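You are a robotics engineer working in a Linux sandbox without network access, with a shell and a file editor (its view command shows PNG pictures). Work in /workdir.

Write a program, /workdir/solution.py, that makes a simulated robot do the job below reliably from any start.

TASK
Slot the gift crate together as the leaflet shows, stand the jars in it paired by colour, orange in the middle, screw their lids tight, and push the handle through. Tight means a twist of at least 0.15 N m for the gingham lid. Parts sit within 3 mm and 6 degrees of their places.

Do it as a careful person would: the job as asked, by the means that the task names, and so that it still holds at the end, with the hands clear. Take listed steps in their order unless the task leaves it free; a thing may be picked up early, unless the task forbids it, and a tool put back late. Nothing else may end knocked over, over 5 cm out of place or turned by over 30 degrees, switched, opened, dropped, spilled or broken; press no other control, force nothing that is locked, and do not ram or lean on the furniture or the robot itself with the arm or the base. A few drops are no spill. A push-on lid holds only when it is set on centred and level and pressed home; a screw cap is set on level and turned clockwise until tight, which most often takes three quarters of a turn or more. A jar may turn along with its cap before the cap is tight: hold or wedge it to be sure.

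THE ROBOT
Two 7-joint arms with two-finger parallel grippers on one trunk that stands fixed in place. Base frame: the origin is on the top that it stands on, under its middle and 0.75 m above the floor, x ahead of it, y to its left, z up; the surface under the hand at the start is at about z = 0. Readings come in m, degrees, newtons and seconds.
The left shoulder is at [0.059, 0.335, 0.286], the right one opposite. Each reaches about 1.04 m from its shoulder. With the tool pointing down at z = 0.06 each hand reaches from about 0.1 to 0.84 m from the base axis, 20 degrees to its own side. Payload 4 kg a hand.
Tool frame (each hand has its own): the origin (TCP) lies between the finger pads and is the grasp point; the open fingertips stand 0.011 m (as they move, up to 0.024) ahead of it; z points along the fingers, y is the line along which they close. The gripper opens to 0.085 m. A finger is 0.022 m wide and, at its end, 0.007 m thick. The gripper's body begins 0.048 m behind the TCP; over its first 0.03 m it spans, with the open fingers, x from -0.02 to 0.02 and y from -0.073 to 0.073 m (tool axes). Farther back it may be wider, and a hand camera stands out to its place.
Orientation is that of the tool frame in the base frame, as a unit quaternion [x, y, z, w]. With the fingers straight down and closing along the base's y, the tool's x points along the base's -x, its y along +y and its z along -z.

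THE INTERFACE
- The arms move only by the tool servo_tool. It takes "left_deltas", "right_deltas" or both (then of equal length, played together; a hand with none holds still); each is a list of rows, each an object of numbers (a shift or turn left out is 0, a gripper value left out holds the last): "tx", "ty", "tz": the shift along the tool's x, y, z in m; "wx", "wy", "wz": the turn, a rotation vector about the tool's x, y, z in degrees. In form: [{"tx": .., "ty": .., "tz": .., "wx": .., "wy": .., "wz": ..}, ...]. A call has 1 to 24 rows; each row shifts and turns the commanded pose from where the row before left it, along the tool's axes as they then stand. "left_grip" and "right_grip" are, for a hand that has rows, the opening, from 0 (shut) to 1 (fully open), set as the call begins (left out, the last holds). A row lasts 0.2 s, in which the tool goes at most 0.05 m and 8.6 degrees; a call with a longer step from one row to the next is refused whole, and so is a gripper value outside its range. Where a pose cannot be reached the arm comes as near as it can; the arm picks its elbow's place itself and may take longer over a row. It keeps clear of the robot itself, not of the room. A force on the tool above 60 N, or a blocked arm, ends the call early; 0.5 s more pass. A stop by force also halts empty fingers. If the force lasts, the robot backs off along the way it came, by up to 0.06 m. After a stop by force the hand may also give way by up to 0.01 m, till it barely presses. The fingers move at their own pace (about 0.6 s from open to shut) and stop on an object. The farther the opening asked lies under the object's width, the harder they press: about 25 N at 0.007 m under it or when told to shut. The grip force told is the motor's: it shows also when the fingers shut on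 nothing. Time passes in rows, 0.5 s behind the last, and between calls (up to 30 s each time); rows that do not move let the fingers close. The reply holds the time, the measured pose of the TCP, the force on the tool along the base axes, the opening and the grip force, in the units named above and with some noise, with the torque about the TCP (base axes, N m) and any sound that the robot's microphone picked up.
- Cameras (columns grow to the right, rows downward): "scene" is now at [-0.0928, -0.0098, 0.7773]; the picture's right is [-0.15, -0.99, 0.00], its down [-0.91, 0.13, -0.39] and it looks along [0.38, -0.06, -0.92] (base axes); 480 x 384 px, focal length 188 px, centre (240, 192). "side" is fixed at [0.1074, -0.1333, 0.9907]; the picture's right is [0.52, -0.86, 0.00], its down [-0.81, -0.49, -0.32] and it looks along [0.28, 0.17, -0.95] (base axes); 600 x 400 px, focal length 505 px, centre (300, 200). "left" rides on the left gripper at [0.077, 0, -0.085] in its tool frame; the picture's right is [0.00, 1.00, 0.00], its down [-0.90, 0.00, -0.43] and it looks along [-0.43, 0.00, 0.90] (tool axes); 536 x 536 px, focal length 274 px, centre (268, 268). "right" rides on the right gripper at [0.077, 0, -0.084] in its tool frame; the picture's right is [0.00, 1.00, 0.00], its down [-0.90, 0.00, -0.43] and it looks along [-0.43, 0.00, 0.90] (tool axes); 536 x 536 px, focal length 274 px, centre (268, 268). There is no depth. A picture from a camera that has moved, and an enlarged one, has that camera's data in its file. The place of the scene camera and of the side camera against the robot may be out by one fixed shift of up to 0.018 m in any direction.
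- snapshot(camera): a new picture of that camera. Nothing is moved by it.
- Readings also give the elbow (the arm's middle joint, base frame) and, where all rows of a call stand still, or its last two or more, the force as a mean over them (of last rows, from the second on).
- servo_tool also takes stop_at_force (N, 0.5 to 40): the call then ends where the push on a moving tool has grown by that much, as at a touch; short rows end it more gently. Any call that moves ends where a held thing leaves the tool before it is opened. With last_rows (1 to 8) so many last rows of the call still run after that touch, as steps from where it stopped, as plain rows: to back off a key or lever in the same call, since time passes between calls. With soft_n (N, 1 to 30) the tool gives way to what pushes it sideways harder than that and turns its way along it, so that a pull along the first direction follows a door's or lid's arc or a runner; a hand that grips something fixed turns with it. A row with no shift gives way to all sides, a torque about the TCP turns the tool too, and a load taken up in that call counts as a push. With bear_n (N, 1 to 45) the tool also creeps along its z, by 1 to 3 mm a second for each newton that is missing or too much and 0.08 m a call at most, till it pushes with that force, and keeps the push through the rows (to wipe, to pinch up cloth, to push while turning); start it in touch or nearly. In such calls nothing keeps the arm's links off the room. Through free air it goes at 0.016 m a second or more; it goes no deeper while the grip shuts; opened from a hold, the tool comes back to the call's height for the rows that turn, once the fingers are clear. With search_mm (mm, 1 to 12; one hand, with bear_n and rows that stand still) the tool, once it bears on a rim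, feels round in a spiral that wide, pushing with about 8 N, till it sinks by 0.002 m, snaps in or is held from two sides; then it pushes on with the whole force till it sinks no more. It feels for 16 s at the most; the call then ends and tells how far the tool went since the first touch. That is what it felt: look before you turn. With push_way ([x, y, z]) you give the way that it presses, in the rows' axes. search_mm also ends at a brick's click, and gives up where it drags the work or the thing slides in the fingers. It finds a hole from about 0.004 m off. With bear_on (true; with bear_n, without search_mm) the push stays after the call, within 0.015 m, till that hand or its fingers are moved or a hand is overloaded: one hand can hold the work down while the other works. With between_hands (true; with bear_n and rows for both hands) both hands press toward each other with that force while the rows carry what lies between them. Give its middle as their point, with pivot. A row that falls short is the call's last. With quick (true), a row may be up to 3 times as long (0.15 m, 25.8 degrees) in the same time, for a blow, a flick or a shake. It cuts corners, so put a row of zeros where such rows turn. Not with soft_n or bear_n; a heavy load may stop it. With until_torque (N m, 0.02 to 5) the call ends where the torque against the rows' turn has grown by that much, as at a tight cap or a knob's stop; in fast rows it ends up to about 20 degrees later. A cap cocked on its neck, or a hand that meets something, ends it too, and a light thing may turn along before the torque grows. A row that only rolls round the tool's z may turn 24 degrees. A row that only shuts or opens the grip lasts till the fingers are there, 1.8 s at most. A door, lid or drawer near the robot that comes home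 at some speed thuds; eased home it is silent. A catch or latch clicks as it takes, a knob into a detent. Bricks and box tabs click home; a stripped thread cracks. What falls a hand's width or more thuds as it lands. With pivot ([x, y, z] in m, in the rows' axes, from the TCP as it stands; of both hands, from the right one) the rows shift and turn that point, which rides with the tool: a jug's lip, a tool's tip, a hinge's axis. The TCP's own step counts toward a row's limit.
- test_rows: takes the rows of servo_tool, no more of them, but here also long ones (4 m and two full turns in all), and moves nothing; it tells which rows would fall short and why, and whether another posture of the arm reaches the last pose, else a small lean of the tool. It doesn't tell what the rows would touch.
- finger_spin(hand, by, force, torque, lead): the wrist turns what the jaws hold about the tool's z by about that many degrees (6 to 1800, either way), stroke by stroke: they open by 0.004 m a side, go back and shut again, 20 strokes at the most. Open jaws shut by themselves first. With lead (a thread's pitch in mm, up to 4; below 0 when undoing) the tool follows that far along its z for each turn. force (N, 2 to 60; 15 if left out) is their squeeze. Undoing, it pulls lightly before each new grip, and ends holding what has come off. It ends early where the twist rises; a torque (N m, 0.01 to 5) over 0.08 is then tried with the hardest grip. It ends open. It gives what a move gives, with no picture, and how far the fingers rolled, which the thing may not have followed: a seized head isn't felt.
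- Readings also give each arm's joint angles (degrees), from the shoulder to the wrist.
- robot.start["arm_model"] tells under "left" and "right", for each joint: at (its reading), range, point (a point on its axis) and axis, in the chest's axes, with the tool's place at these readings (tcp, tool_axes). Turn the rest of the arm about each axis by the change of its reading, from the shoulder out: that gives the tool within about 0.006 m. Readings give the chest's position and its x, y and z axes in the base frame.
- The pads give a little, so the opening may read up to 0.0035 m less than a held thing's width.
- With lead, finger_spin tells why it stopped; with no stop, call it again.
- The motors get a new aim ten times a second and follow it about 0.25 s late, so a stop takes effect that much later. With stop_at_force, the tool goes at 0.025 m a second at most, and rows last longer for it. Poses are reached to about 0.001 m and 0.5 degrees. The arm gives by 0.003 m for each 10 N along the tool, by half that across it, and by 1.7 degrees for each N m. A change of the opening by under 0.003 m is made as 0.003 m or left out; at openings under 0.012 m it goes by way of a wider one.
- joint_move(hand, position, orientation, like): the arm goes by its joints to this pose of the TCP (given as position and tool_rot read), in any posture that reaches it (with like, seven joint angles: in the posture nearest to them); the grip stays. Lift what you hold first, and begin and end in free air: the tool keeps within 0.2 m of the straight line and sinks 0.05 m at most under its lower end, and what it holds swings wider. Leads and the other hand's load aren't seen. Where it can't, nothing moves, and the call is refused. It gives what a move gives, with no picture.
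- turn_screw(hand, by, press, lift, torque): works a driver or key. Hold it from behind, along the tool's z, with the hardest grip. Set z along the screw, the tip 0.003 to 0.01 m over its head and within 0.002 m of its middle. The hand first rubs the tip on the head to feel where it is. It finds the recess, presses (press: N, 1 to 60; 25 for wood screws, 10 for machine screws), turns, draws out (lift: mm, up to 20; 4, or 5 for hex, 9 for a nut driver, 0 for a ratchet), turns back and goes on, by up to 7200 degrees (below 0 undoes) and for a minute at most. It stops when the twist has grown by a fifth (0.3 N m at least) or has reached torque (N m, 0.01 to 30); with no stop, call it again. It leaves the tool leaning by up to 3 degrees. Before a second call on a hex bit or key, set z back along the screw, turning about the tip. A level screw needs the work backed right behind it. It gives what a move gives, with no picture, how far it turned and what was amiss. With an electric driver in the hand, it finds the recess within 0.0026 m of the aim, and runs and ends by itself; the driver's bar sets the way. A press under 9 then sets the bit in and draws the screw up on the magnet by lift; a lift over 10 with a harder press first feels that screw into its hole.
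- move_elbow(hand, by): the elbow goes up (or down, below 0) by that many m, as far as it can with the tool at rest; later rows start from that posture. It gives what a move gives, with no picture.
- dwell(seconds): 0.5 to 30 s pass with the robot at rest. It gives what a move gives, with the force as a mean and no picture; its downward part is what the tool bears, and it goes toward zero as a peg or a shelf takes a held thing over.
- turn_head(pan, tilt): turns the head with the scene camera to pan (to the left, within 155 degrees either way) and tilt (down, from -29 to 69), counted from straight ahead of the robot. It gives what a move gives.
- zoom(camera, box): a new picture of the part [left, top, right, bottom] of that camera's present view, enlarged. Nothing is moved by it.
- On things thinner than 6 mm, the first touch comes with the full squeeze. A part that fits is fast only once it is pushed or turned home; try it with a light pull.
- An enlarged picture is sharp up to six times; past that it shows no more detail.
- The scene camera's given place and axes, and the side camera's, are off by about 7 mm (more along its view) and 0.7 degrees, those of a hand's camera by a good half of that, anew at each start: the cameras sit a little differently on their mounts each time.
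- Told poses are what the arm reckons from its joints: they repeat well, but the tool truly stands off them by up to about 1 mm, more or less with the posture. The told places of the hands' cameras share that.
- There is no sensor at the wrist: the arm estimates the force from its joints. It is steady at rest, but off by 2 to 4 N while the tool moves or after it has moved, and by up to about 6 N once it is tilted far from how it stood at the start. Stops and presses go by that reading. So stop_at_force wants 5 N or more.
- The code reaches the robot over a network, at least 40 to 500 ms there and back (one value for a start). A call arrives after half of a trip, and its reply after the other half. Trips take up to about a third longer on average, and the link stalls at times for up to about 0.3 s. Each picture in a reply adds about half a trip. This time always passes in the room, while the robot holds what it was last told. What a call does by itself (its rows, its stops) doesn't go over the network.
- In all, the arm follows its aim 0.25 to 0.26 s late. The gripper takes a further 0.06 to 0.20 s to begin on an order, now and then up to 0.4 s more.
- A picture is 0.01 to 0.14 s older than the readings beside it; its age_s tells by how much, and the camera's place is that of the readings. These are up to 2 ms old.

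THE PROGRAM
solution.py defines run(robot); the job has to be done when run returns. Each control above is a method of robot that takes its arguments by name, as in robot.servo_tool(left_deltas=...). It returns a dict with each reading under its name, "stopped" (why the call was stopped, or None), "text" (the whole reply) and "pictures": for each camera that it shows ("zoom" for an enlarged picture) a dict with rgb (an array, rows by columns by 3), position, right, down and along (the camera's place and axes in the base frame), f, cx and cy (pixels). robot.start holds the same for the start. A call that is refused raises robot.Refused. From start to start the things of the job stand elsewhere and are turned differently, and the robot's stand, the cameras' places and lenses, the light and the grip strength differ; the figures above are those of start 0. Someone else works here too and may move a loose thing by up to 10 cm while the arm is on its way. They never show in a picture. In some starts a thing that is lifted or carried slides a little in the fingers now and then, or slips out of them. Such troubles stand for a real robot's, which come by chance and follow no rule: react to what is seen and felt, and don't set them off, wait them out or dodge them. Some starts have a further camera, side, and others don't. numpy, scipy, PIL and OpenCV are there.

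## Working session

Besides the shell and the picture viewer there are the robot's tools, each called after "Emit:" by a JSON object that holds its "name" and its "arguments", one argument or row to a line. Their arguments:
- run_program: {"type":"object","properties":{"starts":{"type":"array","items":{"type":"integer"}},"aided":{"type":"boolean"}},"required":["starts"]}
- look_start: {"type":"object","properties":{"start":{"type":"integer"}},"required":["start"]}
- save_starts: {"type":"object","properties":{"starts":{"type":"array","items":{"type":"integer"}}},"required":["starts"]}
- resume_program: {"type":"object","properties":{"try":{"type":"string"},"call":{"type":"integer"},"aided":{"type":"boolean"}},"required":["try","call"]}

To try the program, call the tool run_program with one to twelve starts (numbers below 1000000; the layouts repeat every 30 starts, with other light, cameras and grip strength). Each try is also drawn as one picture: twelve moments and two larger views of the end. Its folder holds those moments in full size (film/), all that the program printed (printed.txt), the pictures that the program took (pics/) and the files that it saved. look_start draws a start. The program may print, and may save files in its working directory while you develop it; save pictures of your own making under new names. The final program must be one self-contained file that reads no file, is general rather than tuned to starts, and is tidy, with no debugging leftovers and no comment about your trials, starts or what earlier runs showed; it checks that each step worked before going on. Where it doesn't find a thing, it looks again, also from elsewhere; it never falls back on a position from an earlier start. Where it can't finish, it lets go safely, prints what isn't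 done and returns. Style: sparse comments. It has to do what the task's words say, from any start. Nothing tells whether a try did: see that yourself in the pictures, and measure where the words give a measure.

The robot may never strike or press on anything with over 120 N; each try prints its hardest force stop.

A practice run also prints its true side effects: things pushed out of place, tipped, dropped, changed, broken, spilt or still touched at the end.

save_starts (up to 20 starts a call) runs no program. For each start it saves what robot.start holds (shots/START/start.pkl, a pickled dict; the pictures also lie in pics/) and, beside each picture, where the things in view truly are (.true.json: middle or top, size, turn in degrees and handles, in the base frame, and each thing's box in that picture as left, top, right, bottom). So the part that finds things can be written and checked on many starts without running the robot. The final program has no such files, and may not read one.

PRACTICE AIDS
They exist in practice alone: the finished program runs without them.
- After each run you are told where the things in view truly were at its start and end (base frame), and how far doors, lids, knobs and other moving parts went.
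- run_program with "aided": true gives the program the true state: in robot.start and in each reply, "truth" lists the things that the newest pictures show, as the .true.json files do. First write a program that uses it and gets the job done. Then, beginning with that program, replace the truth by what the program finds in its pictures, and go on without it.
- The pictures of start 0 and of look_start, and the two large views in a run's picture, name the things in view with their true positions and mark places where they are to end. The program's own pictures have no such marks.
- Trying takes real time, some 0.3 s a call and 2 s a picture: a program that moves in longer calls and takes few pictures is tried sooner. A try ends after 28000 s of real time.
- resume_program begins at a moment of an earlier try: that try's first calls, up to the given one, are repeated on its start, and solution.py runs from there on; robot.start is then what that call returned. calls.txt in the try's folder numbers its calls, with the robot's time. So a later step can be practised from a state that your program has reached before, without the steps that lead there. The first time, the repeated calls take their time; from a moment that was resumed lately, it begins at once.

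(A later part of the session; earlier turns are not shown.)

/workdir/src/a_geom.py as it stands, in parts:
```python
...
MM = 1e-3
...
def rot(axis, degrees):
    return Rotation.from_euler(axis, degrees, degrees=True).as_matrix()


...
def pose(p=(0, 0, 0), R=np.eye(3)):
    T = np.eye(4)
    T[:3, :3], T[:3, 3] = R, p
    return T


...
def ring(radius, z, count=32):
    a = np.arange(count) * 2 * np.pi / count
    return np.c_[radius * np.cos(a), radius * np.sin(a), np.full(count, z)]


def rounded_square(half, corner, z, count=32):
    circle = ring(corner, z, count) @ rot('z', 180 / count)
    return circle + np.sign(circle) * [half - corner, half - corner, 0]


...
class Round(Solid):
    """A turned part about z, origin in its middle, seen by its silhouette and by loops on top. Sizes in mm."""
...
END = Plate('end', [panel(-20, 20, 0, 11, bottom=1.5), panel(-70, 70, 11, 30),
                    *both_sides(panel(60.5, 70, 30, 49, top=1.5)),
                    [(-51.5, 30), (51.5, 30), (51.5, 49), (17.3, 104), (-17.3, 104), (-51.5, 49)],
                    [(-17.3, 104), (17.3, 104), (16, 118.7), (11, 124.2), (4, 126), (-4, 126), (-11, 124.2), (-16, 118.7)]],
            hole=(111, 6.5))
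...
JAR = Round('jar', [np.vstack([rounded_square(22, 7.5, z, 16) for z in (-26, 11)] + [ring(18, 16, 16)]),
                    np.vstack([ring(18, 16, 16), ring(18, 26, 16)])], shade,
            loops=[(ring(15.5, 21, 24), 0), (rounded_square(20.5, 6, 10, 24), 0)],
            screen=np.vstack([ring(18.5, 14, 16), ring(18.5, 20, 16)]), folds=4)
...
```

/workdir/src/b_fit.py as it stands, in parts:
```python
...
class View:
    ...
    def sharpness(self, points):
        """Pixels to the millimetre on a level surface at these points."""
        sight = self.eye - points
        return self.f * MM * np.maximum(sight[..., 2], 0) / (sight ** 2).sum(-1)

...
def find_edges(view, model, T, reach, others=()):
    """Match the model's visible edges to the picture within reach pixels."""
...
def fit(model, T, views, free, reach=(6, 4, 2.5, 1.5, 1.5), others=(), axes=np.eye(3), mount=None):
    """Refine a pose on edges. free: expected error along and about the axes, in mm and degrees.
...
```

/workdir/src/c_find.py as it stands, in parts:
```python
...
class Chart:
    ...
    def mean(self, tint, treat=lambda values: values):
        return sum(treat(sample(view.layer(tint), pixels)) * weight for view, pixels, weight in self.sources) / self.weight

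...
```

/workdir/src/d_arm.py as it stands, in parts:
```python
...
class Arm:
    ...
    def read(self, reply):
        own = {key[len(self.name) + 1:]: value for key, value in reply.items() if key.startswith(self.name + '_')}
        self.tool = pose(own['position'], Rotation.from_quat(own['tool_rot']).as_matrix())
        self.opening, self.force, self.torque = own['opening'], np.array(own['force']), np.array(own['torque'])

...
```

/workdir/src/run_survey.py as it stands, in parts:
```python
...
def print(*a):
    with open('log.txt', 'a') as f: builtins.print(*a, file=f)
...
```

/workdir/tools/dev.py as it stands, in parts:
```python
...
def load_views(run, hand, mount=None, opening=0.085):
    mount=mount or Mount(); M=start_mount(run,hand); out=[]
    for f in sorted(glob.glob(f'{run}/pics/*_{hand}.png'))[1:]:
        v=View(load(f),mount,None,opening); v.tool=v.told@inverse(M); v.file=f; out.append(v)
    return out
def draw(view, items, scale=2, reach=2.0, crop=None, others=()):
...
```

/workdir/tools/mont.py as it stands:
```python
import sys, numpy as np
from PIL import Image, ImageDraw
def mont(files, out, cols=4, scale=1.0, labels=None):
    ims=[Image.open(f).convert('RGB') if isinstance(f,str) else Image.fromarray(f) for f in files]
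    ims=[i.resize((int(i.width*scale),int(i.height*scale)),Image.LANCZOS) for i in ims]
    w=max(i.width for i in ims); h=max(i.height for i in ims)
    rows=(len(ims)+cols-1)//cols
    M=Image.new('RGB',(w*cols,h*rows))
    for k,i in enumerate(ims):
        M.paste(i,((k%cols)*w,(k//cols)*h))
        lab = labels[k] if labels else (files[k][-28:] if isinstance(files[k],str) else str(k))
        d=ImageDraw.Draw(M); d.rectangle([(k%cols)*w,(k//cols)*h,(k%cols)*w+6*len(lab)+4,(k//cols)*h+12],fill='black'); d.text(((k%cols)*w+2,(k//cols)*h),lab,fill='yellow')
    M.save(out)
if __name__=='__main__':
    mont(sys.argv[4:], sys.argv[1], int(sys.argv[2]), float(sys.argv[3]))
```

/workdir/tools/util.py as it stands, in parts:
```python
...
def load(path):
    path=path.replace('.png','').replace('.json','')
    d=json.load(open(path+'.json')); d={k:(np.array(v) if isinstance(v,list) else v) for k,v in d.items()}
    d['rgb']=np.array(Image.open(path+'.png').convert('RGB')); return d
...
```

View /workdir/v/m.png

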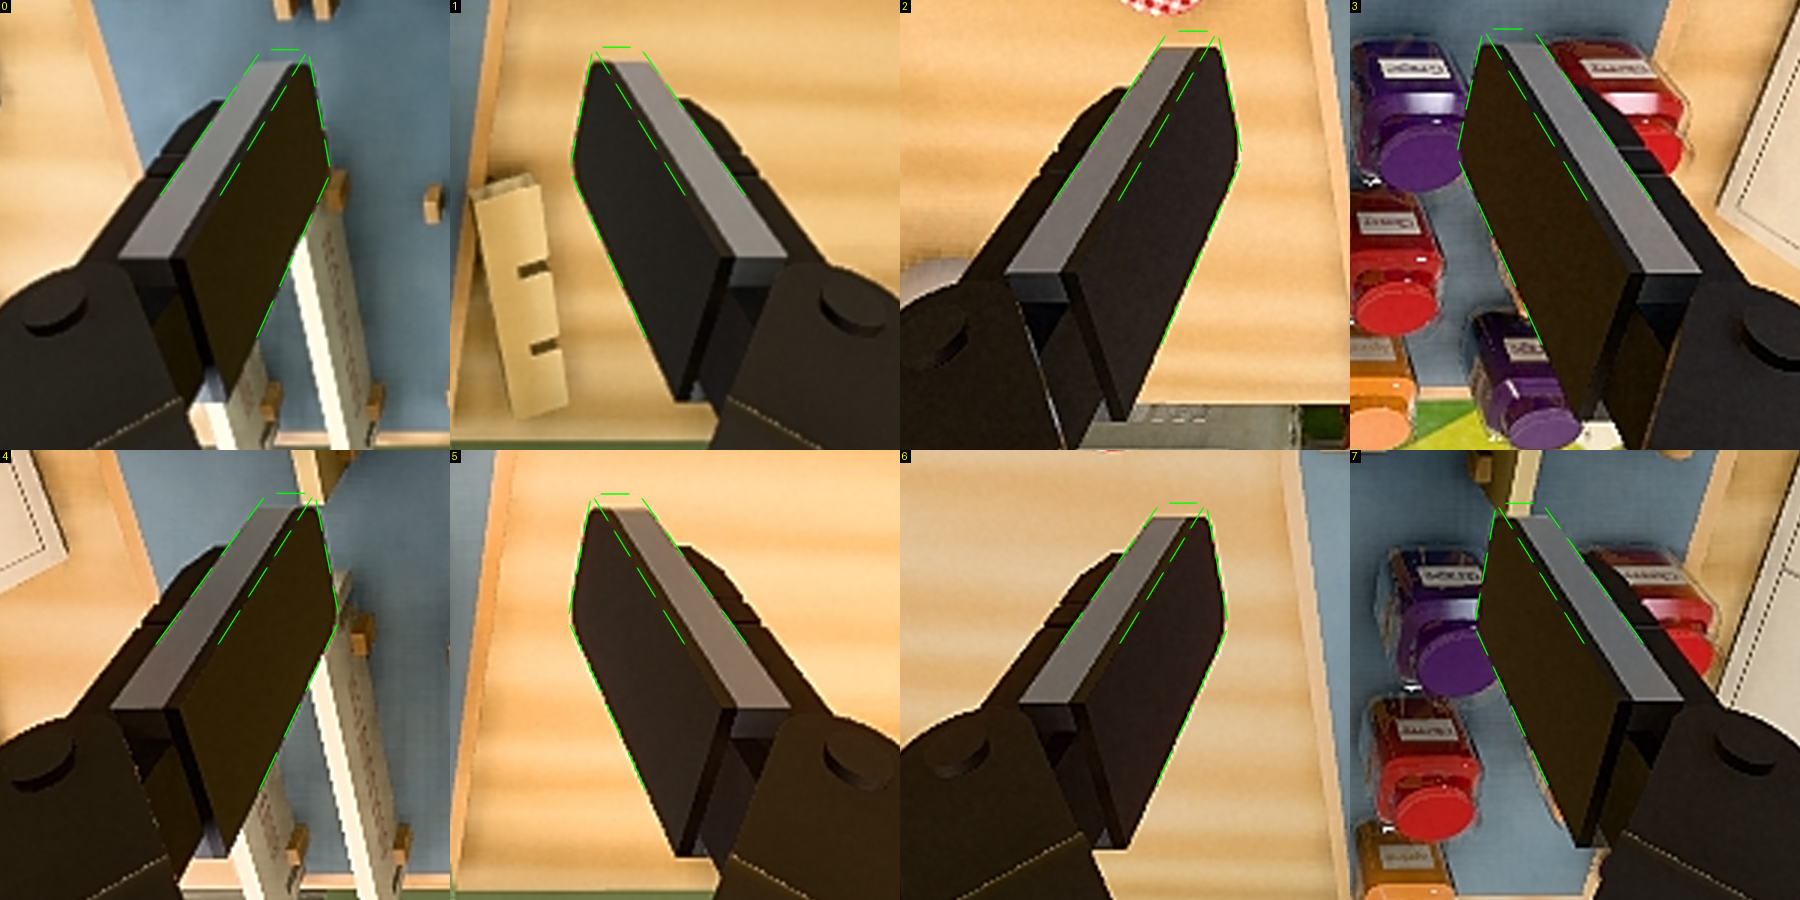

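```bash
cd /workdir; cat > tools/dims.py <<'E'
import sys, time; sys.path.insert(0,'tools')
from dev import *
cal=pickle.load(open('v/calib2.pkl','rb'))
def views_of(s,hand):
    run=f'runs/012_start{s}'; v=load_views(run,hand); v[0].mount.error=cal[run,hand][1]; return v
sets={s:views_of(s,'right') for s in (30,31,45,57)}
def resid(model,T,vs,free,group=None):
    T,q=fit(model,T,vs,free,reach=(3,2,1.5))
    es=[e for e in (find_edges(v,model,T,2.0) for v in vs) if e]
    sh=np.concatenate([e['shift'] for e in es]); g=np.concatenate([e['group'] for e in es]); w=np.concatenate([e['weight'] for e in es])
    return T,q,[np.mean((w*np.exp(-2*sh**2))[g==k]) for k in np.unique(g)]
def jar(r,zr,h,c,zs):
    return Round('jar',[p/MM for p in JAR.pieces],shade,loops=[(ring(r,zr,24),0),(rounded_square(h,c,zs,24),0)],screen=np.vstack([ring(18.5,14,16),ring(18.5,20,16)]),folds=4)
places=[(0.437,-0.25),(0.437,-0.33),(0.437,-0.17),(0.513,-0.17)]
def score(m,Ts,free=(1,1,.01,.01,.01,.01)):
    r=[resid(m,T,[v for v in vs if v.sharpness(T[:3,3])>0.6],free) for vs in sets.values() for T in Ts]
    return np.mean([x[2] for x in r],0), np.mean([x[1] for x in r])
Ts=[pose([*p,0.035]) for p in places]
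x=[15.5,21,20.5,6,10]
for it in range(2):
  for k,steps in enumerate([(-.6,-.3,0,.3,.6),(-2,-1,0,1,2),(-1,-.5,0,.5,1),(-2,-1,0,1,2),(-2,-1,0,1,2)]):
    sc=[score(jar(*[v+(d if i==k else 0) for i,v in enumerate(x)]),Ts)[0].sum() for d in steps]
    x[k]+=steps[int(np.argmax(sc))]; print(k,np.round(sc,2),x)
def lid(r,rt,rl,zl):
    return Round('lid',[np.vstack([ring(r,-5.5,24),ring(r,4.7,24),ring(rt,5.5,24)])],redness,silhouette=-1,loops=[(ring(rl,zl,24),1)])
Ts=[pose([0.361,-0.17,0.0145]),pose([0.361,-0.25,0.0145]),pose([0.361,-0.33,0.0145])]
x=[21,20.3,20,5.5]
for it in range(2):
  for k,steps in enumerate([(-.6,-.3,0,.3,.6),(-1,-.5,0,.5),(-1,-.5,0,.5,1),(-1,-.5,0,.5,1)]):
    sc=[score(lid(*[v+(d if i==k else 0) for i,v in enumerate(x)]),Ts)[0].sum() for d in steps]
    x[k]+=steps[int(np.argmax(sc))]; print(k,np.round(sc,2),x)
E
time python3 tools/dims.py
```

```text
0 [0.67 0.71 0.78 0.9  0.93] [16.1, 21, 20.5, 6, 10]
1 [0.4  0.87 0.93 0.98 0.95] [16.1, 22, 20.5, 6, 10]
2 [1.31 1.25 0.98 0.8  0.72] [16.1, 22, 19.5, 6, 10]
3 [1.23 1.24 1.31 1.22 1.03] [16.1, 22, 19.5, 6, 10]
4 [1.16 1.26 1.31 1.29 1.22] [16.1, 22, 19.5, 6, 10]
0 [1.05 1.24 1.31 1.22 1.08] [16.1, 22, 19.5, 6, 10]
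1 [1.14 1.24 1.31 1.25 1.15] [16.1, 22, 19.5, 6, 10]
2 [0.71 0.91 1.31 1.25 0.98] [16.1, 22, 19.5, 6, 10]
3 [1.23 1.24 1.31 1.22 1.03] [16.1, 22, 19.5, 6, 10]
4 [1.16 1.26 1.31 1.29 1.22] [16.1, 22, 19.5, 6, 10]
0 [0.15 0.13 0.13 0.11 0.1 ] [20.4, 20.3, 20, 5.5]
1 [0.15 0.15 0.15 0.15] [20.4, 19.8, 20, 5.5]
2 [0.16 0.16 0.15 0.16 0.17] [20.4, 19.8, 21, 5.5]
3 [0.2  0.18 0.17 0.17 0.16] [20.4, 19.8, 21, 4.5]
0 [0.21 0.2  0.2  0.2  0.22] [21.0, 19.8, 21, 4.5]
1 [0.22 0.22 0.22 0.22] [21.0, 20.3, 21, 4.5]
2 [0.13 0.15 0.22 0.25 0.3 ] [21.0, 20.3, 22, 4.5]
3 [0.34 0.31 0.3  0.29 0.27] [21.0, 20.3, 22, 3.5]
real	0m39.364s
user	0m39.289s
sys	0m0.280s
```

```bash
cd /workdir; sed -i 's/silhouette=-1,loops=\[(ring(rl,zl,24),1)\]/silhouette=1,loops=[(ring(rl,zl,24),-1)]/; s/^x=\[15.5,21,20.5,6,10\]/x=[16.1,22,19.5,6,10]/' tools/dims.py; python3 - <<'E'
s=open('/workdir/tools/dims.py').read()
s=s.replace("for it in range(2):\n  for k,steps in enumerate([(-.6,-.3,0,.3,.6),(-2","for it in range(0):\n  for k,steps in enumerate([(-.6,-.3,0,.3,.6),(-2")
s+='''
def handle(r,l,c):
    return Round('handle',[np.vstack([ring(rr,z*s,16) for rr,z in ((r,l-c),(r-c,l)) for s in (-1,1)])],shade,silhouette=0)
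Ts=[pose([0.515,0,0.023],rot('x',90))]
x=[6,100,1]
for it in range(2):
  for k,steps in enumerate([(-.6,-.3,0,.3,.6),(-1,-.5,0,.5,1),(-.9,-.5,0,.5,1,2)]):
    sc=[score(handle(*[v+(d if i==k else 0) for i,v in enumerate(x)]),Ts,(1,1,1,.5,.01,.5))[0].sum() for d in steps]
    x[k]+=steps[int(np.argmax(sc))]; print(k,np.round(sc,2),x)
sets={s:views_of(s,'left') for s in (30,31,45,57)}
for s,vs in sets.items():
  for X in (0.348,0.292):
    oth=[(END,pose([0.64-X,0.22,0.072],rot('z',90)))]
    T,q=fit(END,pose([X,0.22,0.072],rot('z',90)),vs,(2,2,2,2,2,1),others=oth); print(T[:3,3]*1000,q)
im=[draw(v,[(END,T)],4,crop=450,others=oth) for v in vs[5:]]
vs=views_of(45,'right')
J=jar(16.1,22,19.5,6,10); L=lid(21,20.3,20,5.5); H=handle(*x)
im+=[draw(v,[(J,pose([0.437,-0.25,0.035])),(L,pose([0.361,-0.25,0.0145]))],3,crop=450) for v in vs[6:]]+[draw(vs[5],[(H,Ts[0])],2,crop=450)]
mont(im,'v/m.png',5,0.8)
'''
open('/workdir/tools/dims.py','w').write(s)
E
time python3 tools/dims.py
```

```text
0 [0.7  0.76 0.89 1.02 1.15] [21.6, 20.3, 20, 5.5]
1 [1.15 1.15 1.15 1.15] [21.6, 19.3, 20, 5.5]
2 [1.01 1.18 1.15 0.96 0.79] [21.6, 19.3, 19.5, 5.5]
3 [1.18 1.19 1.18 1.15 1.08] [21.6, 19.3, 19.5, 5.0]
0 [0.91 1.06 1.19 1.25 1.22] [21.900000000000002, 19.3, 19.5, 5.0]
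1 [1.25 1.25 1.25 1.25] [21.900000000000002, 18.3, 19.5, 5.0]
2 [0.89 1.13 1.25 1.13 0.95] [21.900000000000002, 18.3, 19.5, 5.0]
3 [1.2  1.23 1.25 1.25 1.21] [21.900000000000002, 18.3, 19.5, 5.0]
0 [2.   2.21 2.11 1.83 1.75] [5.7, 100, 1]
1 [1.78 2.3  2.21 1.59 1.59] [5.7, 99.5, 1]
2 [2.1  2.27 2.3  2.12 1.83 1.4 ] [5.7, 99.5, 1]
0 [1.61 1.78 2.3  2.43 2.19] [6.0, 99.5, 1]
1 [1.69 1.97 2.43 2.11 1.68] [6.0, 99.5, 1]
2 [2.09 2.35 2.43 2.33 2.   1.58] [6.0, 99.5, 1]
[348.4418 219.8133  72.0923] 0.864517044099719
[292.4767 219.8438  72.0512] 0.8818681839069266
[348.1127 220.4631  72.0377] 0.9013364653871484
[292.1988 220.5502  72.0554] 0.9087288762385783
[348.3354 220.5977  72.3138] 0.8908471240315563
[292.3908 220.5871  72.2041] 0.8908312739540315
[347.2496 218.7247  72.3246] 0.8626164923052797
[291.3644 218.6583  72.2691] 0.86704085422567
real	0m25.228s
user	0m25.116s
sys	0m0.364s
```

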